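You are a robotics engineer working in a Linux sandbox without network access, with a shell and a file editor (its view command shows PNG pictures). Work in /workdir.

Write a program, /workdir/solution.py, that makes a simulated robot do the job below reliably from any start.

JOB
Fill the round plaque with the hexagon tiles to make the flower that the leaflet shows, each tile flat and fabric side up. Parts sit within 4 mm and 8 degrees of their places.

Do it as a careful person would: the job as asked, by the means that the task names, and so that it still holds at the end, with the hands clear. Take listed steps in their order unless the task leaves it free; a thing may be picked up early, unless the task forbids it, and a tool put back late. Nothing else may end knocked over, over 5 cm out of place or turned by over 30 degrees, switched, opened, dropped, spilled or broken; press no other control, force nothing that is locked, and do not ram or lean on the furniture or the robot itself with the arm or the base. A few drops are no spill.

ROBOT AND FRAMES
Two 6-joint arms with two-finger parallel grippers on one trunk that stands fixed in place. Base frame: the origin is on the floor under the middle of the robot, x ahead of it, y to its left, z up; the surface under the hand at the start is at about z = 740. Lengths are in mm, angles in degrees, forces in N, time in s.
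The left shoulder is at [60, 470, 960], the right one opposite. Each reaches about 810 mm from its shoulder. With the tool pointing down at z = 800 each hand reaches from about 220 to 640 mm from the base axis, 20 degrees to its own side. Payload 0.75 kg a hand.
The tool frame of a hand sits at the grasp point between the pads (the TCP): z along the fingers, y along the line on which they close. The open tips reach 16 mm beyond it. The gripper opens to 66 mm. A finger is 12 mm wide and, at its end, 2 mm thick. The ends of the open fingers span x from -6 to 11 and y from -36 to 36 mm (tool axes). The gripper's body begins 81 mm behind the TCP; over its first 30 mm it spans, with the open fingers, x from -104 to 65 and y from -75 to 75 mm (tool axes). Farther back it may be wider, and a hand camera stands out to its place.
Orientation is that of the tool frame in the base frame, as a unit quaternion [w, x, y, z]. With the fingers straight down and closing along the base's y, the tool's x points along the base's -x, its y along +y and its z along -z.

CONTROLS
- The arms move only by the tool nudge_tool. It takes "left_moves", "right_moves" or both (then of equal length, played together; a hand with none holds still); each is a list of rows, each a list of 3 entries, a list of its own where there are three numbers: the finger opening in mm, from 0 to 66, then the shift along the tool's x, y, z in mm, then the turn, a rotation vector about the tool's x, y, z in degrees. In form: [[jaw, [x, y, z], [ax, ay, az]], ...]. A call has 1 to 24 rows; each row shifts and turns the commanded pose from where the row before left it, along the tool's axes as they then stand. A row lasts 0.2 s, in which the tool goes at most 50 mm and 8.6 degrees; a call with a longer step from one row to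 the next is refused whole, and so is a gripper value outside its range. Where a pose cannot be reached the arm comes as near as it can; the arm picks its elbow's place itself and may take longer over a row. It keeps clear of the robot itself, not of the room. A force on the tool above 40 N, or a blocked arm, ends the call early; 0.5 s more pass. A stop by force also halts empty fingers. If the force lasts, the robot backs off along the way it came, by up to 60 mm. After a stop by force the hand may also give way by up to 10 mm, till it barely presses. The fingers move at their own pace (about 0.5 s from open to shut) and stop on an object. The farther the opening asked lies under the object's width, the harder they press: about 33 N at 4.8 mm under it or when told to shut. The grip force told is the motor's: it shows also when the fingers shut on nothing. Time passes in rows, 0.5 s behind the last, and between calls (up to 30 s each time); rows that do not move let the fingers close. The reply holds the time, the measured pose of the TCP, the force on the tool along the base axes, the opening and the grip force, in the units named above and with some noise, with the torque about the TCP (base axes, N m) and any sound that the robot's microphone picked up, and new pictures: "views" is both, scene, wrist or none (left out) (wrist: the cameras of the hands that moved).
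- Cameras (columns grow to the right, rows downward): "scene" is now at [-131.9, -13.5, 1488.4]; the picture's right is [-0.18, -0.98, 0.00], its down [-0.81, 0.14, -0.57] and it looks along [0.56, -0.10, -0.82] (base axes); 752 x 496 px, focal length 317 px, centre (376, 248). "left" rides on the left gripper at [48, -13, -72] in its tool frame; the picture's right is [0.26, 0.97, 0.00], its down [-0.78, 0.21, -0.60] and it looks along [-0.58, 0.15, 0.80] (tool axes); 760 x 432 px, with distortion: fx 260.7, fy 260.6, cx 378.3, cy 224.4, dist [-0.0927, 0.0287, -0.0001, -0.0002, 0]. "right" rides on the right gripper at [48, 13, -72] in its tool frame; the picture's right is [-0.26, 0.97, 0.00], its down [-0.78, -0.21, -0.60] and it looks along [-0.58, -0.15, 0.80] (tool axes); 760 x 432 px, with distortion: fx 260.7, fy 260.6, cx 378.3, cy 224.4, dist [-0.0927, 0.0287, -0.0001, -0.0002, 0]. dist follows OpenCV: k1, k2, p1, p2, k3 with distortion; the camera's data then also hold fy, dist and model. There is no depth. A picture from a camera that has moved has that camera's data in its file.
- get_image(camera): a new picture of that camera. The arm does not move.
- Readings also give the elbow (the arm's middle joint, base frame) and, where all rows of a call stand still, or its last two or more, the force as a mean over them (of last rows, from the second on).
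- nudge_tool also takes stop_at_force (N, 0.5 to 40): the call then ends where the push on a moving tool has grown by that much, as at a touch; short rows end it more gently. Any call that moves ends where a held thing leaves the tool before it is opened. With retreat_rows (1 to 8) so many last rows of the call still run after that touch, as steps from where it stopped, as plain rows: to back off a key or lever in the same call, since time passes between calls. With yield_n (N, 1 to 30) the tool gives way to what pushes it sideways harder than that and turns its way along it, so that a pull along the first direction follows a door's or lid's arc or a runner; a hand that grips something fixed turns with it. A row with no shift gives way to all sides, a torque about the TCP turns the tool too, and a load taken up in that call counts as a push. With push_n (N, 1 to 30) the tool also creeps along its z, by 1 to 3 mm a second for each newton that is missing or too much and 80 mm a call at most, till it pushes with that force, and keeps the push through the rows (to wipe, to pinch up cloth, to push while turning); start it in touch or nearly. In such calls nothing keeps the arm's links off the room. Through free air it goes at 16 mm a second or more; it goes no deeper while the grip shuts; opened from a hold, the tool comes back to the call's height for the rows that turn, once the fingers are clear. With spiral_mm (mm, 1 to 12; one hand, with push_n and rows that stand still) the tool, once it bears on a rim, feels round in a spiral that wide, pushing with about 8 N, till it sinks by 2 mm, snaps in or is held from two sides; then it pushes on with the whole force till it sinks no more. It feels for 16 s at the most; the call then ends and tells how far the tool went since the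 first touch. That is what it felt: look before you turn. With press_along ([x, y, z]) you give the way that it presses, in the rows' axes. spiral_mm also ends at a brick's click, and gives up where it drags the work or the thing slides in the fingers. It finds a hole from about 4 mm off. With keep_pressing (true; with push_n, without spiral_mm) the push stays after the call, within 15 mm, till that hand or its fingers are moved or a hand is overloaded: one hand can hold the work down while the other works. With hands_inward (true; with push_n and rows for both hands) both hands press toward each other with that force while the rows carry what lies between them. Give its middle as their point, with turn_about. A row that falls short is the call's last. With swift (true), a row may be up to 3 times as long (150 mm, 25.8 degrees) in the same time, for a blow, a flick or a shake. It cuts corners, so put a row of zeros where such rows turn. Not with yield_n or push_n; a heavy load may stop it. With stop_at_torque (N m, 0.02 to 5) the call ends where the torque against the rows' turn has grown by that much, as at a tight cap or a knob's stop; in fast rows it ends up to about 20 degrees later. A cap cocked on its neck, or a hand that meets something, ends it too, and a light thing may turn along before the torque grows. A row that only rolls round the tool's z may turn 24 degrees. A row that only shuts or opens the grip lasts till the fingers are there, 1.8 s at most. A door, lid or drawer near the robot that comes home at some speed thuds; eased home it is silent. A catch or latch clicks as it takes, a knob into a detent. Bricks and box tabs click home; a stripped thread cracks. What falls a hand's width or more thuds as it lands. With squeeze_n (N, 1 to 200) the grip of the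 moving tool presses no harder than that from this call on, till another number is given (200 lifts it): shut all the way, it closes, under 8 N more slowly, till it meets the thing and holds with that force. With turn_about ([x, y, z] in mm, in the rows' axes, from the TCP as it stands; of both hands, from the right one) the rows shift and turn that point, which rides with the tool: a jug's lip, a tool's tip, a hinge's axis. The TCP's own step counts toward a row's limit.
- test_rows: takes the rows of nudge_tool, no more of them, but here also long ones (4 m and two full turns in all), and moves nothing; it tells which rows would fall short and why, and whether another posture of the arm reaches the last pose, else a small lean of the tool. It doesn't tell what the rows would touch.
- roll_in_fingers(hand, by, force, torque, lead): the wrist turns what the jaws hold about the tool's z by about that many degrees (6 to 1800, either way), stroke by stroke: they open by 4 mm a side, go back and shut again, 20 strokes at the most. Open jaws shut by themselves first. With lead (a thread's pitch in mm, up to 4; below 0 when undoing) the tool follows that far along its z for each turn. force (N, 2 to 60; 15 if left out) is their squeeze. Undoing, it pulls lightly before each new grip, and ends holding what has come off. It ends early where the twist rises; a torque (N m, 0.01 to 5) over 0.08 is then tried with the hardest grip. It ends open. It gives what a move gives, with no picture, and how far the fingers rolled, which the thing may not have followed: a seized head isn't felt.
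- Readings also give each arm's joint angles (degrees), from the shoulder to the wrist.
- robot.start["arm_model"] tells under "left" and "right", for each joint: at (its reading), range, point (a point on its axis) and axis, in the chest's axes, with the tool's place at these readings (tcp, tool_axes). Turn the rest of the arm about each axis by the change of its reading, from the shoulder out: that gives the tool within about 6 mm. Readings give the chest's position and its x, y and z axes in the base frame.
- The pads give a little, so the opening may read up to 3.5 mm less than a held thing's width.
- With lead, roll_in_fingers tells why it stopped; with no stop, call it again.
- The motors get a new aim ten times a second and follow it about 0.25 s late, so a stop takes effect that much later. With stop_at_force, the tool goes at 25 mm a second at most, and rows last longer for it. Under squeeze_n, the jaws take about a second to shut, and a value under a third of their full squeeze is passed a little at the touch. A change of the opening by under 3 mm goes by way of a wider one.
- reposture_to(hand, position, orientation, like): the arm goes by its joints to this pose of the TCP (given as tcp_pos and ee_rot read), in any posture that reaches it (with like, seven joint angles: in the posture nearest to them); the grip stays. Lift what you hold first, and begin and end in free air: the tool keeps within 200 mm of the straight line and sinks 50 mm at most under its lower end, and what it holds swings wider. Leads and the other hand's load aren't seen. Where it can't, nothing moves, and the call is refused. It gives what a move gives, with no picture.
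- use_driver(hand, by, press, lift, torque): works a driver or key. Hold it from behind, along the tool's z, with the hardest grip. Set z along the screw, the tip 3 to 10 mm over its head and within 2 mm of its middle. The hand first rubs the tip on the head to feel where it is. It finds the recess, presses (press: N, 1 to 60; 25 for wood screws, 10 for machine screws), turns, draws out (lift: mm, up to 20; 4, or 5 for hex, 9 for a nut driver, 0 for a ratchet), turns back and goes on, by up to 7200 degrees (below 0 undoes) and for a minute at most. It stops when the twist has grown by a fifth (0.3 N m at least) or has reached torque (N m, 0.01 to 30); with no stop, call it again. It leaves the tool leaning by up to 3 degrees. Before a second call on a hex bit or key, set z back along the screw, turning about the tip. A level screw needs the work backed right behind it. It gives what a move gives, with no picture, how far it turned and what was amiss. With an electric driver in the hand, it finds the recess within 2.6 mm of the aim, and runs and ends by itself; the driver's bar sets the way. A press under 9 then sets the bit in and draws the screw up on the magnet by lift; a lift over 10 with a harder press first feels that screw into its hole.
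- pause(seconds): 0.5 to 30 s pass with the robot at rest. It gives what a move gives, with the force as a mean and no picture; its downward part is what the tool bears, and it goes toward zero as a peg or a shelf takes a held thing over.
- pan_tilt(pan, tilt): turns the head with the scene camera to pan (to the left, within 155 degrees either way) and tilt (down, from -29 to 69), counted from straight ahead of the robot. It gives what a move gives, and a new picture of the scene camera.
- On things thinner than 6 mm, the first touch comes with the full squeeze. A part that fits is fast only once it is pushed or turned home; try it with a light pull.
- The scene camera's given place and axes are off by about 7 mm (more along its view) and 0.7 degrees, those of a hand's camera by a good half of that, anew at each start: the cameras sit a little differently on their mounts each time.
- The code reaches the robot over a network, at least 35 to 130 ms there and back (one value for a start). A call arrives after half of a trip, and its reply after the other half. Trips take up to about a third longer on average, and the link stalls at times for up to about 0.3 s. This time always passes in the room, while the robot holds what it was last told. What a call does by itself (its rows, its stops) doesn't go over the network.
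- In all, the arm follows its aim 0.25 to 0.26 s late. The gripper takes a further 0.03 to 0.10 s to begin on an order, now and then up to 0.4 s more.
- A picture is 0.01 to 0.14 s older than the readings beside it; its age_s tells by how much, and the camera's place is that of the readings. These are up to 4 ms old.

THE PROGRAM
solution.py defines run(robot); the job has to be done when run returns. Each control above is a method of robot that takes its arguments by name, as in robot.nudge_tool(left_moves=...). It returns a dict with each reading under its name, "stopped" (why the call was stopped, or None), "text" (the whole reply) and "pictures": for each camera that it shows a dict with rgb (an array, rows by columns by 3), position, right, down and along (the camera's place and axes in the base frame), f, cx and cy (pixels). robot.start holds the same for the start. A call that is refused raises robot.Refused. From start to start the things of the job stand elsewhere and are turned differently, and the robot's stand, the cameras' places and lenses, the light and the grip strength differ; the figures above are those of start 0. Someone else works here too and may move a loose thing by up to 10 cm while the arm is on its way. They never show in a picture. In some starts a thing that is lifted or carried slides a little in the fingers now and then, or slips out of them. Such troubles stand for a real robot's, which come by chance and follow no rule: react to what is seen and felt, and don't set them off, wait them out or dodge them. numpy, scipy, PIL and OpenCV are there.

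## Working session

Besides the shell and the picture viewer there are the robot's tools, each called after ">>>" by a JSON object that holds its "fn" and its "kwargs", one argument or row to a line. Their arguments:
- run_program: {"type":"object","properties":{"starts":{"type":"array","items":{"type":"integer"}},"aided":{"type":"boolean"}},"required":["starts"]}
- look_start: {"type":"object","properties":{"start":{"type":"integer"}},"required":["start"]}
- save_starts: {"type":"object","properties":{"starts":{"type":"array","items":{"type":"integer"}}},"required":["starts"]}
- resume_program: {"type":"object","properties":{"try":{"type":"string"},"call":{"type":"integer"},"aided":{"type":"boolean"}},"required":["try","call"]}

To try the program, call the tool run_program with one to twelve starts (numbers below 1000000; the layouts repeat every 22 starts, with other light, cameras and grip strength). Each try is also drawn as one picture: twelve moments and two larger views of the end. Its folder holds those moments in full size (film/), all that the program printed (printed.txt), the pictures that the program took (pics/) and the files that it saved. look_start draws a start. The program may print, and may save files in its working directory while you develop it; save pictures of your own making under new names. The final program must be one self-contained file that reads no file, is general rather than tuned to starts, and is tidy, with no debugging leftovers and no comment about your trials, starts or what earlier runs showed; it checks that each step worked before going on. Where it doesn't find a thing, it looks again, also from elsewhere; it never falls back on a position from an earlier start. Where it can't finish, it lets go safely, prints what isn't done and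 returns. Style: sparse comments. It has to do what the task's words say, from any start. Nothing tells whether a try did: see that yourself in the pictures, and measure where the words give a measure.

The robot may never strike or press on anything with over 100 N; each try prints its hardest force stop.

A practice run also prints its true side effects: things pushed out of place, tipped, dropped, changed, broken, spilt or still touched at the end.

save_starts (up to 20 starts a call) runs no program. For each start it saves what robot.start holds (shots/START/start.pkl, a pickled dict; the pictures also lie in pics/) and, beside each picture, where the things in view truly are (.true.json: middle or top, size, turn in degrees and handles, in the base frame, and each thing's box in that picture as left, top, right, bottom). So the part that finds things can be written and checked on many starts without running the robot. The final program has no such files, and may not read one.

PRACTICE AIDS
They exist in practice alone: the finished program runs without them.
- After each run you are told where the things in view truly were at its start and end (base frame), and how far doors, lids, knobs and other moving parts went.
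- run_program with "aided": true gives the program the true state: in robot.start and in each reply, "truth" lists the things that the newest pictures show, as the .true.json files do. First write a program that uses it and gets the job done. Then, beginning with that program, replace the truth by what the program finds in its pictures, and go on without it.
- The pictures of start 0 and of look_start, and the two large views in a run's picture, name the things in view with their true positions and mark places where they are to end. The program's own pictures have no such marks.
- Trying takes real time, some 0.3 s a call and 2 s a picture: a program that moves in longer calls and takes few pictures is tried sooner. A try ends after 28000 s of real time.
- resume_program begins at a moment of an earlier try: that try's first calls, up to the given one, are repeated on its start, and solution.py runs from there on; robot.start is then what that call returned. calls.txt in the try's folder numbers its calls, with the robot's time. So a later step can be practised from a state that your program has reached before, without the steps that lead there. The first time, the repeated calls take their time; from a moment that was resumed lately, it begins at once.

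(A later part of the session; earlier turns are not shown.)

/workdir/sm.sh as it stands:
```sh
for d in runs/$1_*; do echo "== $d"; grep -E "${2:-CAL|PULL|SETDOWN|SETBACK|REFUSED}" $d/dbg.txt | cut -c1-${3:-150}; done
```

>>> {"fn": "run_program", "kwargs": {
  "starts": [121,124,125,126,127,128,129]
}}

```text
start 121: the program ran to its end; ended at 1011 s after 645 calls; force stops 0; side effects: none; picture: runs/027_start121/film.png
truly, at the start (base frame, mm): hexagon tile middle [592.0, 405.0, 749.0], turned 161.0 degrees; hexagon tile middle [369.0, -302.0, 749.0], turned 105.0 degrees; hexagon tile middle [357.0, 94.0, 749.0], turned 127.0 degrees; hexagon tile middle [528.0, -263.0, 760.0], turned -108.0 degrees; hexagon tile middle [707.0, -419.0, 760.0], turned -85.0 degrees; hexagon tile middle [511.0, -476.0, 760.0], turned 92.0 degrees; hexagon tile middle [665.0, 142.0, 760.0], turned 152.0 degrees; hexagon tile middle [542.0, 224.0, 760.0], turned 14.0 degrees; hexagon tile middle [456.0, 221.0, 760.0], turned -72.0 degrees; hexagon tile middle [613.0, -285.0, 760.0], turned 162.0 degrees; hexagon tile middle [625.0, -442.0, 760.0], turned -55.0 degrees; hexagon tile middle [352.0, 215.0, 749.0], turned -178.0 degrees; hexagon tile middle [726.0, 325.0, 760.0], turned -14.0 degrees; hexagon tile middle [478.0, 327.0, 760.0], turned 121.0 degrees; hexagon tile middle [704.0, 241.0, 760.0], turned -79.0 degrees; hexagon tile middle [704.0, -338.0, 760.0], turned -69.0 degrees
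truly, at the end (base frame, mm): hexagon tile middle [526.0, 28.0, 776.0], turned 90.0 degrees; hexagon tile middle [448.0, -17.0, 776.0], turned 90.0 degrees; hexagon tile middle [448.0, -107.0, 776.0], turned 150.0 degrees; hexagon tile middle [604.0, -17.0, 776.0], turned -150.0 degrees; hexagon tile middle [526.0, -152.0, 776.0], turned 30.0 degrees; hexagon tile middle [604.0, -107.0, 776.0], turned -150.0 degrees; hexagon tile middle [565.0, -129.0, 776.0], turned 90.0 degrees; hexagon tile middle [448.0, -61.0, 776.0], turned 30.0 degrees; hexagon tile middle [487.0, 6.0, 776.0], turned -30.0 degrees; hexagon tile middle [487.0, -130.0, 776.0], turned -150.0 degrees; hexagon tile middle [604.0, -62.0, 776.0], turned 30.0 degrees; hexagon tile middle [565.0, 5.0, 776.0], turned -149.0 degrees; hexagon tile middle [566.0, -39.0, 776.0], turned -29.0 degrees; hexagon tile middle [486.0, -39.0, 776.0], turned 150.0 degrees; hexagon tile middle [528.0, -106.0, 776.0], turned -89.0 degrees; hexagon tile middle [526.0, -16.0, 776.0], turned -30.0 degrees
Looking again: the green tile is not where it was.
Looking again: the pink tile is not where it was.
Looking again: the pink tile is not where it was.
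Looking again: the left arm cannot reach.

start 124: the program ran to its end; ended at 966 s after 613 calls; force stops 0; side effects: none; picture: runs/027_start124/film.png
truly, at the start (base frame, mm): hexagon tile middle [629.0, 217.0, 760.0], turned -159.0 degrees; hexagon tile middle [553.0, -328.0, 760.0], turned -111.0 degrees; hexagon tile middle [538.0, 279.0, 760.0], turned 53.0 degrees; hexagon tile middle [757.0, -331.0, 755.0], turned -136.0 degrees; hexagon tile middle [418.0, -312.0, 760.0], turned -67.0 degrees; hexagon tile middle [364.0, -195.0, 749.0], turned -149.0 degrees; hexagon tile middle [685.0, 121.0, 760.0], turned 83.0 degrees; hexagon tile middle [545.0, 388.0, 757.0], turned -132.0 degrees; hexagon tile middle [625.0, 370.0, 760.0], turned 175.0 degrees; hexagon tile middle [646.0, -419.0, 760.0], turned 106.0 degrees; hexagon tile middle [723.0, -423.0, 760.0], turned -135.0 degrees; hexagon tile middle [467.0, 198.0, 760.0], turned -37.0 degrees; hexagon tile middle [730.0, 316.0, 760.0], turned 67.0 degrees; hexagon tile middle [446.0, 386.0, 758.0], turned 27.0 degrees; hexagon tile middle [362.0, 157.0, 749.0], turned 42.0 degrees; hexagon tile middle [452.0, -436.0, 760.0], turned 160.0 degrees
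truly, at the end (base frame, mm): hexagon tile middle [445.0, -18.0, 776.0], turned -150.0 degrees; hexagon tile middle [523.0, -153.0, 776.0], turned -90.0 degrees; hexagon tile middle [523.0, 27.0, 776.0], turned 90.0 degrees; hexagon tile middle [601.0, -108.0, 776.0], turned -90.0 degrees; hexagon tile middle [445.0, -108.0, 776.0], turned -91.0 degrees; hexagon tile middle [601.0, -18.0, 776.0], turned -150.0 degrees; hexagon tile middle [484.0, -131.0, 776.0], turned 30.0 degrees; hexagon tile middle [445.0, -63.0, 776.0], turned -30.0 degrees; hexagon tile middle [561.0, 4.0, 776.0], turned 150.0 degrees; hexagon tile middle [563.0, -130.0, 776.0], turned -150.0 degrees; hexagon tile middle [601.0, -63.0, 776.0], turned -90.0 degrees; hexagon tile middle [484.0, 4.0, 776.0], turned -30.0 degrees; hexagon tile middle [525.0, -108.0, 776.0], turned 30.0 degrees; hexagon tile middle [484.0, -41.0, 776.0], turned -30.0 degrees; hexagon tile middle [563.0, -40.0, 776.0], turned 90.0 degrees; hexagon tile middle [562.0, -84.0, 776.0], turned -90.0 degrees

start 125: the program ran to its end; ended at 825 s after 545 calls; force stops 0; side effects: none; picture: runs/027_start125/film.png
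truly, at the start (base frame, mm): hexagon tile middle [657.0, 223.0, 760.0], turned 64.0 degrees; hexagon tile middle [682.0, -191.0, 760.0], turned 53.0 degrees; hexagon tile middle [570.0, 282.0, 760.0], turned 162.0 degrees; hexagon tile middle [727.0, -320.0, 760.0], turned 20.0 degrees; hexagon tile middle [386.0, -258.0, 754.0], turned 55.0 degrees; hexagon tile middle [351.0, -180.0, 749.0], turned -20.0 degrees; hexagon tile middle [488.0, 254.0, 760.0], turned 33.0 degrees; hexagon tile middle [361.0, 398.0, 749.0], turned -29.0 degrees; hexagon tile middle [577.0, 170.0, 760.0], turned -173.0 degrees; hexagon tile middle [517.0, -172.0, 760.0], turned -118.0 degrees; hexagon tile middle [643.0, -272.0, 760.0], turned -74.0 degrees; hexagon tile middle [360.0, 167.0, 749.0], turned -57.0 degrees; hexagon tile middle [350.0, 239.0, 749.0], turned -175.0 degrees; hexagon tile middle [534.0, 448.0, 755.0], turned -149.0 degrees; hexagon tile middle [707.0, 375.0, 760.0], turned 54.0 degrees; hexagon tile middle [636.0, -388.0, 760.0], turned -25.0 degrees
truly, at the end (base frame, mm): hexagon tile middle [613.0, 52.0, 776.0], turned 30.0 degrees; hexagon tile middle [457.0, -38.0, 776.0], turned 89.0 degrees; hexagon tile middle [535.0, 97.0, 776.0], turned 150.0 degrees; hexagon tile middle [612.0, -38.0, 776.0], turned 30.0 degrees; hexagon tile middle [534.0, -83.0, 776.0], turned 30.0 degrees; hexagon tile middle [457.0, 52.0, 776.0], turned -30.0 degrees; hexagon tile middle [573.0, 74.0, 776.0], turned 30.0 degrees; hexagon tile middle [495.0, -60.0, 776.0], turned -30.0 degrees; hexagon tile middle [613.0, 7.0, 776.0], turned -150.0 degrees; hexagon tile middle [495.0, 74.0, 776.0], turned -150.0 degrees; hexagon tile middle [573.0, -60.0, 776.0],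 turned -91.0 degrees; hexagon tile middle [457.0, 7.0, 776.0], turned -30.0 degrees; hexagon tile middle [574.0, 30.0, 776.0], turned -150.0 degrees; hexagon tile middle [533.0, -39.0, 776.0], turned 90.0 degrees; hexagon tile middle [495.0, 29.0, 776.0], turned 30.0 degrees; hexagon tile middle [534.0, 52.0, 776.0], turned 90.0 degrees

start 126: the program ran to its end; ended at 1009 s after 656 calls; force stops 0; side effects: none; picture: runs/027_start126/film.png
truly, at the start (base frame, mm): hexagon tile middle [583.0, 250.0, 760.0], turned -54.0 degrees; hexagon tile middle [628.0, -286.0, 760.0], turned -72.0 degrees; hexagon tile middle [591.0, 347.0, 755.0], turned 8.0 degrees; hexagon tile middle [641.0, -482.0, 760.0], turned 161.0 degrees; hexagon tile middle [386.0, -388.0, 755.0], turned 139.0 degrees; hexagon tile middle [499.0, -418.0, 760.0], turned -5.0 degrees; hexagon tile middle [734.0, 243.0, 760.0], turned 90.0 degrees; hexagon tile middle [371.0, 26.0, 749.0], turned 3.0 degrees; hexagon tile middle [358.0, 119.0, 749.0], turned 106.0 degrees; hexagon tile middle [356.0, -82.0, 749.0], turned 83.0 degrees; hexagon tile middle [380.0, -286.0, 749.0], turned 81.0 degrees; hexagon tile middle [448.0, 116.0, 760.0], turned -20.0 degrees; hexagon tile middle [536.0, 112.0, 760.0], turned 95.0 degrees; hexagon tile middle [378.0, 318.0, 749.0], turned 146.0 degrees; hexagon tile middle [429.0, 198.0, 760.0], turned -124.0 degrees; hexagon tile middle [768.0, -404.0, 749.0], turned 96.0 degrees
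truly, at the end (base frame, mm): hexagon tile middle [463.0, -54.0, 776.0], turned -30.0 degrees; hexagon tile middle [540.0, -189.0, 776.0], turned -90.0 degrees; hexagon tile middle [541.0, -9.0, 776.0], turned -90.0 degrees; hexagon tile middle [619.0, -55.0, 776.0], turned -90.0 degrees; hexagon tile middle [462.0, -144.0, 776.0], turned 150.0 degrees; hexagon tile middle [618.0, -145.0, 776.0], turned 90.0 degrees; hexagon tile middle [462.0, -99.0, 776.0], turned 30.0 degrees; hexagon tile middle [578.0, -167.0, 776.0], turned -30.0 degrees; hexagon tile middle [502.0, -32.0, 776.0], turned 150.0 degrees; hexagon tile middle [501.0, -167.0, 776.0], turned 90.0 degrees; hexagon tile middle [618.0, -100.0, 776.0], turned 90.0 degrees; hexagon tile middle [580.0, -32.0, 776.0], turned 30.0 degrees; hexagon tile middle [540.0, -144.0, 776.0], turned 30.0 degrees; hexagon tile middle [500.0, -76.0, 776.0], turned 90.0 degrees; hexagon tile middle [580.0, -76.0, 776.0], turned -150.0 degrees; hexagon tile middle [580.0, -123.0, 776.0], turned 150.0 degrees
Looking again: the tile has turned in the fingers.
Looking again: a pink tile does not sit flat in its place.

start 127: the program ran to its end; ended at 939 s after 620 calls; force stops 0; side effects: none; picture: runs/027_start127/film.png
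truly, at the start (base frame, mm): hexagon tile middle [439.0, 455.0, 749.0], turned 73.0 degrees; hexagon tile middle [610.0, -189.0, 760.0], turned -41.0 degrees; hexagon tile middle [719.0, 317.0, 760.0], turned 161.0 degrees; hexagon tile middle [758.0, -272.0, 755.0], turned 72.0 degrees; hexagon tile middle [581.0, -280.0, 760.0], turned -7.0 degrees; hexagon tile middle [352.0, -245.0, 749.0], turned -43.0 degrees; hexagon tile middle [699.0, 186.0, 760.0], turned -49.0 degrees; hexagon tile middle [520.0, 448.0, 755.0], turned -159.0 degrees; hexagon tile middle [640.0, 308.0, 760.0], turned 34.0 degrees; hexagon tile middle [433.0, -268.0, 760.0], turned 149.0 degrees; hexagon tile middle [715.0, -396.0, 760.0], turned -133.0 degrees; hexagon tile middle [501.0, 355.0, 760.0], turned -171.0 degrees; hexagon tile middle [436.0, 390.0, 760.0], turned 91.0 degrees; hexagon tile middle [374.0, 363.0, 749.0], turned 2.0 degrees; hexagon tile middle [372.0, 247.0, 749.0], turned -77.0 degrees; hexagon tile middle [424.0, -363.0, 760.0], turned 62.0 degrees
truly, at the end (base frame, mm): hexagon tile middle [605.0, 34.0, 776.0], turned 30.0 degrees; hexagon tile middle [527.0, 79.0, 776.0], turned -30.0 degrees; hexagon tile middle [449.0, -56.0, 776.0], turned 150.0 degrees; hexagon tile middle [527.0, -101.0, 776.0], turned -150.0 degrees; hexagon tile middle [605.0, -57.0, 776.0], turned 30.0 degrees; hexagon tile middle [450.0, 34.0, 776.0], turned -90.0 degrees; hexagon tile middle [450.0, -11.0, 776.0], turned -90.0 degrees; hexagon tile middle [566.0, 56.0, 776.0], turned 90.0 degrees; hexagon tile middle [488.0, -79.0, 776.0], turned 30.0 degrees; hexagon tile middle [566.0, -79.0, 776.0], turned 150.0 degrees; hexagon tile middle [605.0, -11.0, 776.0],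 turned -30.0 degrees; hexagon tile middle [488.0, 56.0, 776.0], turned 150.0 degrees; hexagon tile middle [488.0, 12.0, 776.0], turned 89.0 degrees; hexagon tile middle [528.0, -56.0, 776.0], turned -30.0 degrees; hexagon tile middle [567.0, 12.0, 776.0], turned -30.0 degrees; hexagon tile middle [567.0, -34.0, 776.0], turned 148.0 degrees
Looking again: the tile has turned in the fingers.

start 128: the program ran to its end; ended at 1014 s after 619 calls; force stops 0; side effects: none; picture: runs/027_start128/film.png
truly, at the start (base frame, mm): hexagon tile middle [705.0, 230.0, 760.0], turned -74.0 degrees; hexagon tile middle [661.0, -132.0, 760.0], turned -128.0 degrees; hexagon tile middle [490.0, 510.0, 749.0], turned 82.0 degrees; hexagon tile middle [716.0, -333.0, 760.0], turned -155.0 degrees; hexagon tile middle [425.0, -245.0, 760.0], turned 80.0 degrees; hexagon tile middle [531.0, -308.0, 760.0], turned -52.0 degrees; hexagon tile middle [605.0, 500.0, 755.0], turned 145.0 degrees; hexagon tile middle [425.0, 437.0, 760.0], turned -25.0 degrees; hexagon tile middle [724.0, 314.0, 760.0], turned 70.0 degrees; hexagon tile middle [371.0, 100.0, 749.0], turned -25.0 degrees; hexagon tile middle [436.0, -327.0, 760.0], turned -129.0 degrees; hexagon tile middle [362.0, 354.0, 749.0], turned -170.0 degrees; hexagon tile middle [581.0, 315.0, 760.0], turned 13.0 degrees; hexagon tile middle [587.0, 245.0, 760.0], turned -75.0 degrees; hexagon tile middle [503.0, 299.0, 760.0], turned -131.0 degrees; hexagon tile middle [638.0, -377.0, 760.0], turned 145.0 degrees
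truly, at the end (base frame, mm): hexagon tile middle [607.0, 15.0, 776.0], turned -89.0 degrees; hexagon tile middle [450.0, 103.0, 776.0], turned -90.0 degrees; hexagon tile middle [606.0, 104.0, 776.0], turned 31.0 degrees; hexagon tile middle [451.0, 13.0, 776.0], turned -89.0 degrees; hexagon tile middle [530.0, -31.0, 776.0], turned 91.0 degrees; hexagon tile middle [528.0, 149.0, 776.0], turned -29.0 degrees; hexagon tile middle [567.0, 126.0, 776.0], turned 30.0 degrees; hexagon tile middle [490.0, -9.0, 776.0], turned -29.0 degrees; hexagon tile middle [568.0, -8.0, 776.0], turned 31.0 degrees; hexagon tile middle [607.0, 59.0, 776.0], turned -89.0 degrees; hexagon tile middle [451.0, 58.0, 776.0], turned -29.0 degrees; hexagon tile middle [489.0, 126.0, 776.0], turned 151.0 degrees; hexagon tile middle [489.0, 81.0, 776.0], turned 31.0 degrees; hexagon tile middle [529.0, 12.0, 776.0], turned -89.0 degrees; hexagon tile middle [566.0, 82.0, 776.0], turned -150.0 degrees; hexagon tile middle [489.0, 35.0, 776.0], turned -29.0 degrees
Looking again: the green tile is not where it was.

start 129: the program ran to its end; ended at 1082 s after 690 calls; force stops 1, the hardest at 40 N; side effects: none; picture: runs/027_start129/film.png
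truly, at the start (base frame, mm): hexagon tile middle [695.0, 317.0, 760.0], turned 64.0 degrees; hexagon tile middle [746.0, -318.0, 757.0], turned 69.0 degrees; hexagon tile middle [522.0, 115.0, 760.0], turned 95.0 degrees; hexagon tile middle [751.0, -414.0, 756.0], turned -125.0 degrees; hexagon tile middle [372.0, -112.0, 749.0], turned -98.0 degrees; hexagon tile middle [437.0, -425.0, 760.0], turned -128.0 degrees; hexagon tile middle [561.0, 205.0, 760.0], turned 173.0 degrees; hexagon tile middle [656.0, 228.0, 760.0], turned -146.0 degrees; hexagon tile middle [466.0, 387.0, 758.0], turned 180.0 degrees; hexagon tile middle [605.0, -430.0, 760.0], turned 149.0 degrees; hexagon tile middle [670.0, -243.0, 760.0], turned 86.0 degrees; hexagon tile middle [396.0, 374.0, 757.0], turned 157.0 degrees; hexagon tile middle [614.0, 373.0, 760.0], turned -46.0 degrees; hexagon tile middle [356.0, 45.0, 749.0], turned -97.0 degrees; hexagon tile middle [439.0, 262.0, 760.0], turned -133.0 degrees; hexagon tile middle [373.0, -225.0, 749.0], turned -162.0 degrees
truly, at the end (base frame, mm): hexagon tile middle [457.0, -11.0, 776.0], turned 30.0 degrees; hexagon tile middle [613.0, -100.0, 776.0], turned 90.0 degrees; hexagon tile middle [457.0, -100.0, 776.0], turned 90.0 degrees; hexagon tile middle [535.0, -145.0, 776.0], turned -90.0 degrees; hexagon tile middle [612.0, -10.0, 776.0], turned -29.0 degrees; hexagon tile middle [534.0, 34.0, 776.0], turned -30.0 degrees; hexagon tile middle [496.0, -123.0, 776.0], turned -150.0 degrees; hexagon tile middle [495.0, 12.0, 776.0], turned -150.0 degrees; hexagon tile middle [573.0, 12.0, 776.0], turned 91.0 degrees; hexagon tile middle [613.0, -55.0, 776.0], turned -89.0 degrees; hexagon tile middle [574.0, -123.0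, 776.0], turned 91.0 degrees; hexagon tile middle [457.0, -55.0, 776.0], turned 90.0 degrees; hexagon tile middle [495.0, -33.0, 776.0], turned -89.0 degrees; hexagon tile middle [535.0, -101.0, 776.0], turned -150.0 degrees; hexagon tile middle [574.0, -32.0, 776.0], turned -149.0 degrees; hexagon tile middle [573.0, -76.0, 776.0], turned 151.0 degrees
Looking again: the green tile is not where it was.
Looking again: stopped in row 2 (left hand): the force on the tool passed its limit at 40 N (the readings are from after the stop).
```

```bash
cd /workdir && ls && cat mk.sh && wc -l p/*.py final.py solution.py && sh sm.sh 027 SETBACK 200
```

```text
an1.py
an2.py
an3.py
an4.py
an5.py
an6.py
an7.py
dbg.txt
ds.py
ed.py
ev.py
ev2.py
final.py
ks.sh
ksim.py
mk.sh
off.py
p
pics
pv.py
replay.py
runs
sh.sh
shots
sm.sh
solution.py
src
st.py
start0
stress.py
t1.py
t10.py
t11.py
t12.py
t13.py
t14.py
t15.py
t16.py
t17.py
t18.py
t19.py
t2.py
t20.py
t21.py
t22.py
t23.py
t24.py
t25.py
t26.py
t27.py
t3.py
t4.py
t5.py
t6.py
t7.py
t8.py
t9.py
tmp
tools.py
v1.py
cat p/[1-5]_*.py > final.py
cat final.py p/dev.py $1 > solution.py
   121 p/1_geom.py
   362 p/2_vision.py
   254 p/3_arm.py
   197 p/4_table.py
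   615 p/5_job.py
    74 p/dev.py
    53 p/ex5.py
    18 p/ex6.py
    28 p/ex7.py
    13 p/ex8.py
    28 p/ex9.py
  1549 final.py
  1623 solution.py
  4935 total
== runs/027_start121
120 SETBACK follow the green tile is not where it was 2 0.04
499 SETBACK pick the pink tile is not where it was 32 0.79
537 SETBACK pick the pink tile is not where it was 13 0.25
568 SETBACK move the left arm cannot reach 128 0.84
== runs/027_start124
== runs/027_start125
== runs/027_start126
334 SETBACK lay the tile has turned in the fingers 151 0.84
546 SETBACK lay a pink tile does not sit flat in its place 22 0.45
== runs/027_start127
313 SETBACK lay the tile has turned in the fingers 82 0.90
== runs/027_start128
96 SETBACK follow the green tile is not where it was 0 0.00
== runs/027_start129
42 SETBACK follow the green tile is not where it was 10 0.19
315 SETBACK set_jaw stopped in row 2 (left hand): the force on the tool passed its limit at 40 N (the readings are from after the stop) 31 0.79
```

```bash
cd /workdir && cat final.py | sed -n 1,490p
```

```text
"""Fill the round plaque with hexagon tiles to make the flower that the leaflet shows.

Lengths are in mm and poses are 4 x 4 matrices. A tile's frame lies at its middle, with x toward a
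corner and z out of the fabric side. The plaque's frame lies at its middle, level with its rim.
"""
from dataclasses import dataclass
from itertools import product

import cv2
import numpy as np
from scipy.optimize import least_squares, linear_sum_assignment
from scipy.spatial.transform import Rotation

DEG = np.pi / 180
UP = np.array([0.0, 0.0, 1.0])

TABLE_Z, MAT_Z, RIM_Z = 740.0, 751.0, 775.0
PLAQUE_RADIUS, RECESS, PITCH, WALL = 128.0, 8.0, 45.0, 22.4
APOTHEM, CORNER, HALF, BEVEL = 22.0, 25.4, 9.0, 3.0


class Setback(Exception):
    """A step did not work, so the job has to look again before it goes on."""


# ---------------------------------------------------------------- geometry

def about_z(angle):
    c, s = np.cos(angle), np.sin(angle)
    return np.array([[c, -s, 0], [s, c, 0], [0, 0, 1.0]])


def about_y(angle):
    c, s = np.cos(angle), np.sin(angle)
    return np.array([[c, 0, s], [0, 1.0, 0], [-s, 0, c]])


def toward(angle):
    return np.stack([np.cos(angle), np.sin(angle), np.zeros_like(angle)], -1)


def length(v):
    return np.linalg.norm(v, axis=-1)


def unit(v):
    return v / length(v)[..., None]


def wrap(angle, period=2 * np.pi):
    return (angle + period / 2) % period - period / 2


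def pose(place=(0, 0, 0), axes=np.eye(3)):
    frame = np.eye(4)
    frame[:3, :3], frame[:3, 3] = axes, place
    return frame


def inverse(frame):
    return pose(-frame[:3, 3] @ frame[:3, :3], frame[:3, :3].T)


def carry(frame, points):
    return points @ frame[:3, :3].T + frame[:3, 3]


def shifted(frame, by):
    return pose(frame[:3, 3] + by, frame[:3, :3])


def from_twist(twist):
    return pose(twist[:3], cv2.Rodrigues(np.array(twist[3:], float))[0])


def to_twist(frame):
    return np.r_[frame[:3, 3], Rotation.from_matrix(frame[:3, :3]).as_rotvec()]


def yaw_of(frame):
    return np.arctan2(frame[1, 0] - frame[0, 1], frame[0, 0] + frame[1, 1])


def tilt_of(frame):
    return np.arccos(np.clip(frame[2, 2], -1, 1))


def squared(frame):
    """The frame of a six-sided thing, turned by whole sides to the least yaw."""
    return frame @ pose(axes=about_z(wrap(yaw_of(frame), 60 * DEG) - yaw_of(frame)))


def apart(a, b):
    return length(a[:2, 3] - b[:2, 3])


def leaning(heading, lean):
    """Tool axes with the fingers leaning outward along the heading and the hand camera on top."""
    return about_z(heading) @ about_y(-lean) @ np.diag([1.0, -1.0, -1.0])


# ---------------------------------------------------------------- the flower

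SIDES = toward(np.arange(30, 390, 60) * DEG)
STEPS = (("green", 2.0, range(30, 390, 60)), ("blue", 3 ** 0.5, range(0, 360, 60)),
         ("red", 1.0, (30, 150, 270)), ("pink", 1.0, (90, 210, 330)), ("yellow", 0.0, (0,)))
CELL_COLOURS = [colour for colour, _, angles in STEPS for _ in angles]
CELLS = np.array([PITCH * ring * toward(angle * DEG) + (HALF - RECESS) * UP
                  for _, ring, angles in STEPS for angle in angles])
RADII = length(CELLS[:, :2])
# For each side of each cell, the cell beyond it, or None at the wall of the recess.
BEYOND = [[next(iter(np.flatnonzero(length(CELLS - cell - PITCH * side) < 1)), None) for side in SIDES]
          for cell in CELLS]


@dataclass(eq=False)
class Tile:
    colour: str
    frame: np.ndarray


# ---------------------------------------------------------------- seeing

# Range of hue (degrees) and least saturation.
COLOURS = {"green": (112, 170, 0.25), "blue": (-155, -98, 0.15), "red": (-9, 12, 0.42),
           "pink": (-75, -9, 0.17), "yellow": (60, 108, 0.36), "rim": (12, 46, 0.2), "card": (39, 57, 0.27)}
SOLID = {"blue": 0.45}  # in bright light only the dark squares of the check keep their colour
TILE_COLOURS = [step[0] for step in STEPS]


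def chroma(rgb):
    red, green, blue = np.moveaxis(rgb, -1, 0)
    return (red - green + 1j * (green - blue)) / (np.maximum(np.maximum(red, green), blue) + 6)


def likeness(tint, colour):
    low, high, least = COLOURS[colour]
    hue = np.angle(tint, deg=True)
    return (np.clip(np.minimum(hue - low, high - hue) / 6 + 0.5, 0, 1)
            * np.clip((abs(tint) - least) / 0.08 + 0.5, 0, 1))


def colour_cast(rgb, before=None):
    """The camera's gains, judged by the grey table and mat."""
    cast = np.ones(3, np.float32) if before is None else before
    pixels = rgb[::4, ::4].reshape(-1, 3).astype(np.float32)
    usable = (pixels.mean(1) > 75) & (pixels.max(1) < 250)
    for limit in (0.28, 0.14, 0.08) if before is None else (0.1,):
        grey = pixels[usable & (abs(chroma(pixels / cast)) < limit)]
        if len(grey) > 0.1 * len(pixels):
            cast = np.median(grey / grey.mean(1, keepdims=True), axis=0)
    return cast


def prism(apothem, half):
    ring = toward(np.arange(6) * 60 * DEG) * apothem / np.cos(30 * DEG)
    return np.vstack([ring + half * UP, ring - half * UP])


def ring_kernel(inner, outer, step):
    span = np.arange(-int(outer / step), int(outer / step) + 1) * step
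    radius = np.hypot(span[:, None], span)
    kernel = ((radius >= inner) & (radius <= outer)).astype(np.float32)
    return kernel / kernel.sum()


class View:
    """A picture, the pose of its camera, and a mask of what the hand hides in it."""

    def __init__(self, picture, frame, cast):
        self.rgb = cv2.GaussianBlur(picture["rgb"].astype(np.float32) / cast, (0, 0), 0.6)
        self.frame, self.eye = frame, frame[:3, 3]
        self.focal = np.array([picture["f"], picture.get("fy", picture["f"])])
        self.centre = np.array([picture["cx"], picture["cy"]])
        self.bend = picture.get("dist", (0, 0))[:2]
        self.clear = np.ones(self.rgb.shape[:2], np.uint8)

    def project(self, points):
        local = (points - self.eye) @ self.frame[:3, :3]
        flat = np.clip(local[..., :2] / np.maximum(local[..., 2:], 1.0), -4, 4)
        square = flat[..., :1] ** 2 + flat[..., 1:] ** 2
        flat = flat * (1 + square * (self.bend[0] + square * self.bend[1]))
        return (flat * self.focal + self.centre).astype(np.float32)

    def sample(self, points, clear=None):
        at = self.project(points)
        seen = cv2.remap(self.clear if clear is None else clear, at, None, cv2.INTER_NEAREST)
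        return cv2.remap(self.rgb, at, None, cv2.INTER_LINEAR), seen > 0

    def without(self, bodies):
        """The mask of what is in sight when these convex bodies are in the way as well."""
        clear = self.clear.copy()
        for corners in bodies:
            cv2.fillConvexPoly(clear, cv2.convexHull(np.int32(self.project(corners).round())), 0)
        return clear

    def hide(self, bodies):
        self.clear[:] = 1
        self.clear = self.without(bodies)


class Plan:
    """A view laid out from above on a level plane."""

    def __init__(self, view, height, step=3.0, middle=(560, 0), half=(320, 720)):
        x, y = (np.arange(m - h, m + h, step) for m, h in zip(middle, half))
        self.points = np.stack(np.broadcast_arrays(x[:, None], y, height), -1)
        self.step = step
        self.rgb, self.seen = view.sample(self.points)
        self.tint = chroma(self.rgb)

    def share(self, colour, inner, outer):
        mask = np.float32(likeness(self.tint, colour) * self.seen)
        return cv2.filter2D(mask, -1, ring_kernel(inner, outer, self.step), borderType=cv2.BORDER_CONSTANT)

    def index(self, places):
        steps = np.int32(((places[..., :2] - self.points[0, 0, :2]) / self.step).round())
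        return tuple(np.clip(steps, 0, np.array(self.seen.shape) - 1).T)

    def near(self, place, radius):
        return length(self.points[..., :2] - place[:2]) < radius

    def peak(self, score):
        index = np.unravel_index(score.argmax(), score.shape)
        return self.points[index], score[index]

    def plaque(self):
        place, score = self.peak(self.share("rim", 110, 126) - self.share("rim", 138, 154))
        return place if score > 0.15 else None

    def spots(self, least):
        """Tile-sized patches of the tiles' colours as (strength, tile), the strongest first."""
        found = []
        for colour in TILE_COLOURS + ["card"]:
            score = self.share(colour, 0, 23) - 1.5 * self.share(colour, 38, 50)
            for _ in range(12):
                place, strength = self.peak(score)
                if strength < least * SOLID.get(colour, 1):
                    break
                found.append((strength, Tile(colour, pose(place))))
                score[self.near(place, 38)] = 0
        return sorted(found, key=lambda spot: -spot[0])


def tile_edges():
    """Points along the edges of a tile's core, with their directions and the two faces that meet there."""
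    corners = prism(APOTHEM - BEVEL, HALF - BEVEL)
    rows = []
    for k in range(6):
        after = (k + 1) % 6
        for a, b, face, count in ((k, after, UP, 8), (k + 6, after + 6, -UP, 8), (k, k + 6, SIDES[k - 1], 2)):
            for part in (np.arange(count) + 0.7) / (count + 0.4):
                edge = corners[b] - corners[a]
                rows.append((corners[a] + part * edge, unit(edge), face, SIDES[k]))
    return np.moveaxis(np.array(rows), 1, 0)


TILE_EDGES = tile_edges()
TILE_FACE = np.array([5, 11, 16])[:, None, None] * toward(np.arange(0, 360, 20) * DEG) + HALF * UP


def tile_outline(eye, covered=()):
    """The outline of a tile seen from the eye: points, their directions and their outward normals."""
    points, along, face, side = TILE_EDGES
    sight = eye - points
    keep = ((sight * face).sum(1) > BEVEL) != ((sight * side).sum(1) > BEVEL)
    for normal in covered:
        keep &= (face[:, 2] > 0.5) | ((side @ normal < 0.9) & (face @ normal < 0.9))
    points, along = points[keep], along[keep]
    out = unit(np.cross(sight[keep], along))
    out *= np.sign((out * points).sum(1))[:, None]
    return points + BEVEL * out, along, out


def card_outline(eye):
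    """The outline of the card that shows on a tile lying upside down."""
    points, along, face, side = TILE_EDGES[:, TILE_EDGES[2, :, 2] > 0.5]
    out = unit(np.cross(eye - points, along))
    return points + BEVEL * unit(face + side), along, out * np.sign((out * side).sum(1))[:, None]


def plaque_edges():
    """Points along the rim's outer and inner edges, with the wall's normal and its top and foot."""
    rows = [(*PLAQUE_RADIUS * toward(a), *toward(a), -1.5, MAT_Z - RIM_Z) for a in np.arange(0, 360, 3) * DEG]
    for cell, beyond in zip(CELLS, BEYOND):
        for side, other in zip(SIDES, beyond):
            if other is None:
                rows += [(*(cell + WALL * side + s * np.cross(UP, side)), *-side, 0, -RECESS) for s in range(-8, 9, 4)]
    return np.array(rows)


PLAQUE_EDGES = plaque_edges()


def plaque_outline(eye):
    points, normal = PLAQUE_EDGES[:, :3].copy(), PLAQUE_EDGES[:, 3:6]
    facing = ((eye - points) * normal).sum(1) > 0
    points[:, 2] = np.where(facing, PLAQUE_EDGES[:, 7], PLAQUE_EDGES[:, 6])
    along = np.cross(UP, normal)
    return points, along, unit(np.cross(along, eye - points))


def finger_section(opening, back, sign):
    """The corners of a finger's section that far behind its tip: top outer and inner, bottom inner and outer."""
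    top, bottom, inner = 9.32 + 0.208 * back, -0.54 - 0.334 * back, opening / 2
    outer = inner + 1.91 + 0.411 * back
    return np.array([(x, sign * y, 16 - back)
                     for x, y in ((top, outer), (top, inner), (bottom, inner + 0.087 * back), (bottom, outer))])


def finger_outline(eye, opening):
    rows = []
    for sign in (-1, 1):
        tip, root = finger_section(opening, 0, sign), finger_section(opening, 27, sign)
        middle = (tip + root).mean(0) / 2
        for a, b in ((tip[0], root[0]), (tip[2], root[2]), (tip[1], tip[2])):
            rows += [(a + part * (b - a), unit(b - a), middle) for part in np.linspace(0.2, 0.85, 7)]
    points, along, middle = np.moveaxis(np.array(rows), 1, 0)
    out = unit(np.cross(along, eye - points))
    return points, along, out * np.sign((out * (points - middle)).sum(1))[:, None]


def trace(view, frame, outline, colour, reach, clear=None):
    """Search across an outline, by reach pixels, for where its colour ends (None: where darkness ends).

    Gives the points in sight and for each the plane through the eye and the edge found, scaled so that
    distances from it are in pixels. The plane is zero where no edge shows.
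    """
    points, along, out = outline
    world, along, out = carry(frame, points), along @ frame[:3, :3].T, out @ frame[:3, :3].T
    keep = view.sample(world[None], clear)[1][0] if len(points) else []
    if not np.any(keep):
        return np.zeros((0, 3)), np.zeros((0, 3))
    points, world, along, out = points[keep], world[keep], along[keep], out[keep]
    pixel = 1 / np.maximum(length(view.project(world + out) - view.project(world)), 0.01)
    steps = np.arange(-reach - 3, reach + 3.1, 0.5)
    rgb, seen = view.sample(world[:, None] + (out * pixel[:, None])[:, None] * steps[:, None], clear)

    def window(values, shift):
        return values[:, 6 + shift:len(steps) - 6 + shift]

    slope = length(window(rgb, 2) - window(rgb, -2))
    level = rgb.min(-1)
    if colour is None:
        drop = 1 - window(level, -4) / (window(level, 4) + 1)
    else:
        inside = likeness(chroma(rgb), colour)
        drop = sum(window(inside, -k) - window(inside, k) for k in (3, 4, 5, 6)) / 4
        if colour in TILE_COLOURS:
            paler = np.clip((window(level, -4) / (window(level, 4) + 1) - 1) / 0.3, 0, 1)
            drop = np.maximum(drop, 0.5 * paler * (1 - window(inside, 5)))
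    usable = window(seen, -5) & window(seen, 0) & window(seen, 5)
    score = np.clip(drop, 0, 1) ** 2 * np.sqrt(slope) * usable
    best, rows, offsets = score.argmax(1), np.arange(len(points)), steps[6:-6]
    weight = slope ** 4 * (abs(offsets - offsets[best, None]) <= 1.5) + 1e-9
    shift = weight @ offsets / weight.sum(1)
    planes = unit(np.cross(world + out * (shift * pixel)[:, None] - view.eye, along)) / pixel[:, None]
    found = score[rows, best] > 0.4
    keep = found | usable[:, len(offsets) // 2]
    return points[keep], (planes * found[:, None])[keep]


@dataclass
class Fit:
    frame: np.ndarray
    hits: float
    share: float


def best_fit(fits):
    return max(fits, key=lambda found: found.share * min(found.hits, 18))


def fit(view, frame, edges, spread, reaches):
    """Move a frame until its outline lies on the edges that edges(frame, reach) finds.

    spread tells how far (mm, degrees) the frame may be off along and about its own axes.
    """
    back = inverse(frame)
    firmness = np.diag((np.array(spread) * [1, 1, 1, DEG, DEG, DEG]) ** -2.0)
    for reach in reaches:
        points, planes = edges(frame, reach)
        for scale in reach * np.array([0.6, 0.3, 0.2]):
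            miss = ((carry(frame, points) - view.eye) * planes).sum(1)
            local = planes @ frame[:3, :3]
            slopes = np.hstack([local, np.cross(points, local)])
            weighted = slopes.T / (1 + (miss / scale) ** 2) / (0.3 * reach) ** 2
            step = np.linalg.solve(weighted @ slopes + firmness, weighted @ miss + firmness @ to_twist(back @ frame))
            frame = frame @ from_twist(-step)
    miss = ((carry(frame, points) - view.eye) * planes).sum(1)
    hits = (np.exp(-miss ** 2) * planes.any(1)).sum()
    return Fit(frame, hits, hits / max(len(points), 1))


def face_share(view, colour, frame):
    rgb, seen = view.sample(carry(frame, TILE_FACE))
    return likeness(chroma(rgb), colour)[seen].sum() / max(seen.sum(), 1)


def fit_tile(view, colour, frame, spread, reaches, covered=()):
    def edges(frame, reach):
        eye = carry(inverse(frame), view.eye)
        return trace(view, frame, card_outline(eye) if colour == "card" else tile_outline(eye, covered), colour, reach)

    found = fit(view, frame, edges, spread, reaches)
    return found if face_share(view, colour, found.frame) > 0.35 * SOLID.get(colour, 1) else Fit(found.frame, 0, 0)


def refit_tile(view, colour, frame):
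    """Fit a tile that should be at this pose but may have slid or swung from it."""
    found = fit_tile(view, colour, frame, (2, 2, 1.5, 1.5, 1.5, 3), (6, 3, 2))
    if found.share > 0.75:
        return found
    sideways = view.frame[:3, 0] @ frame[:3, :3]
    starts = [frame @ from_twist(np.r_[0, 0, 0, pitch * DEG * sideways]) @ pose(axes=about_z(turn * DEG))
              for pitch, turn in product((0, -15, 15), (0, -20, 20))]
    slid = best_fit(fit_tile(view, colour, start, (6, 6, 5, 8, 8, 8), (20, 12, 6, 3, 2)) for start in starts)
    return slid if slid.share > found.share + 0.08 else found


def locate(view, spot, heights, side_view=None):
    """The best fit to the tile that makes this spot of colour. A second view from the side settles its tilt."""
    sight = spot.frame[:3, 3] - view.eye
    places = [view.eye + sight * (height - view.eye[2]) / sight[2] for height in heights]

    def refined(start, tilt):
        found = fit_tile(view, spot.colour, start, (10, 10, 8, tilt, tilt, 15), (14, 8, 4, 2, 2))
        if side_view is None:
            return found
        other = fit_tile(side_view, spot.colour, found.frame, (4, 4, 3, tilt, tilt, 3), (10, 5, 3, 2))
        start = pose(found.frame[:3, 3], other.frame[:3, :3])
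        found = fit_tile(view, spot.colour, start, (3, 3, 3, 0.5, 0.5, 2), (4, 2))
        return Fit(found.frame, found.hits, (found.share + other.share) / 2)

    def best(tilts, turns, tilt):
        return best_fit(refined(from_twist(np.r_[place, axis]) @ pose(axes=about_z(turn * DEG)), tilt)
                        for place, axis, turn in product(places, tilts, turns))

    level, tilted = best([np.zeros(3)], (0, 20, 40), 0.5), best(18 * DEG * SIDES, (0, 30), 10)
    found = tilted if tilted.share > level.share + 0.05 else level
    if found.share < 0.7:
        steep = best(np.vstack([50 * DEG * SIDES, 85 * DEG * toward(np.arange(12) * 30 * DEG)]), (0, 30), 12)
        if steep.share > max(found.share + 0.1, 0.6) and steep.hits > found.hits:
            return steep
    return found


def covered_sides(cell, laid):
    return [side for side, other in zip(SIDES, BEYOND[cell]) if other is None or other in laid]


def fit_plaque(view, frame, laid, spread, reaches):
    """Fit the rim together with the tiles that lie in it (cell: pose in the plaque's frame)."""
    def edges(frame, reach):
        eye = carry(inverse(frame), view.eye)
        clear = view.without(carry(frame @ seat, prism(APOTHEM + 1, HALF)) for seat in laid.values())
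        parts = [trace(view, frame, plaque_outline(eye), "rim", reach, clear)]
        for cell, seat in laid.items():
            outline = tile_outline(carry(inverse(seat), eye), covered_sides(cell, laid))
            points, planes = trace(view, frame @ seat, [part[::2] for part in outline], CELL_COLOURS[cell], reach)
            parts.append((carry(seat, points), 0.7 * planes))
        return [np.vstack(part) for part in zip(*parts)]

    return fit(view, frame, edges, spread, reaches)


def fit_fingers(view, tool, opening):
    def edges(frame, reach):
        return trace(view, frame, finger_outline(carry(inverse(frame), view.eye), opening), None, reach, clear)

    clear = np.ones_like(view.clear)
    return fit(view, tool, edges, (4, 4, 5, 0.4, 0.4, 0.4), (30, 25, 15, 8, 4, 2, 2))


def finger_bodies(tool, opening, margin=0.7):
    """The fingers as short convex pieces, grown by the margin."""
    grow = margin * np.vstack([np.eye(3), -np.eye(3)])[:, None]
    for sign in (-1, 1):
        for back in range(0, 75, 15):
            corners = np.vstack([finger_section(opening, back + more, sign) for more in (0, 15)])
            yield carry(tool, (corners + grow).reshape(-1, 3))


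# ---------------------------------------------------------------- the arms

UPPER_ARM, FOREARM, HAND = np.array([59.55, 0.0, 300.0]), 300.0, 199.75
JOINT_RANGE = np.array([[-90, -60, 13.5, -40, 4, -5], [110, 69, 170, 171, 104, 172]])
OPEN = 66.0
FINGERTIP = np.array([-0.54, 0.0, 16.0])  # the corner that is lowest when the tool leans
TRAVEL_Z, SWING_RADIUS = 835.0, 620.0
```

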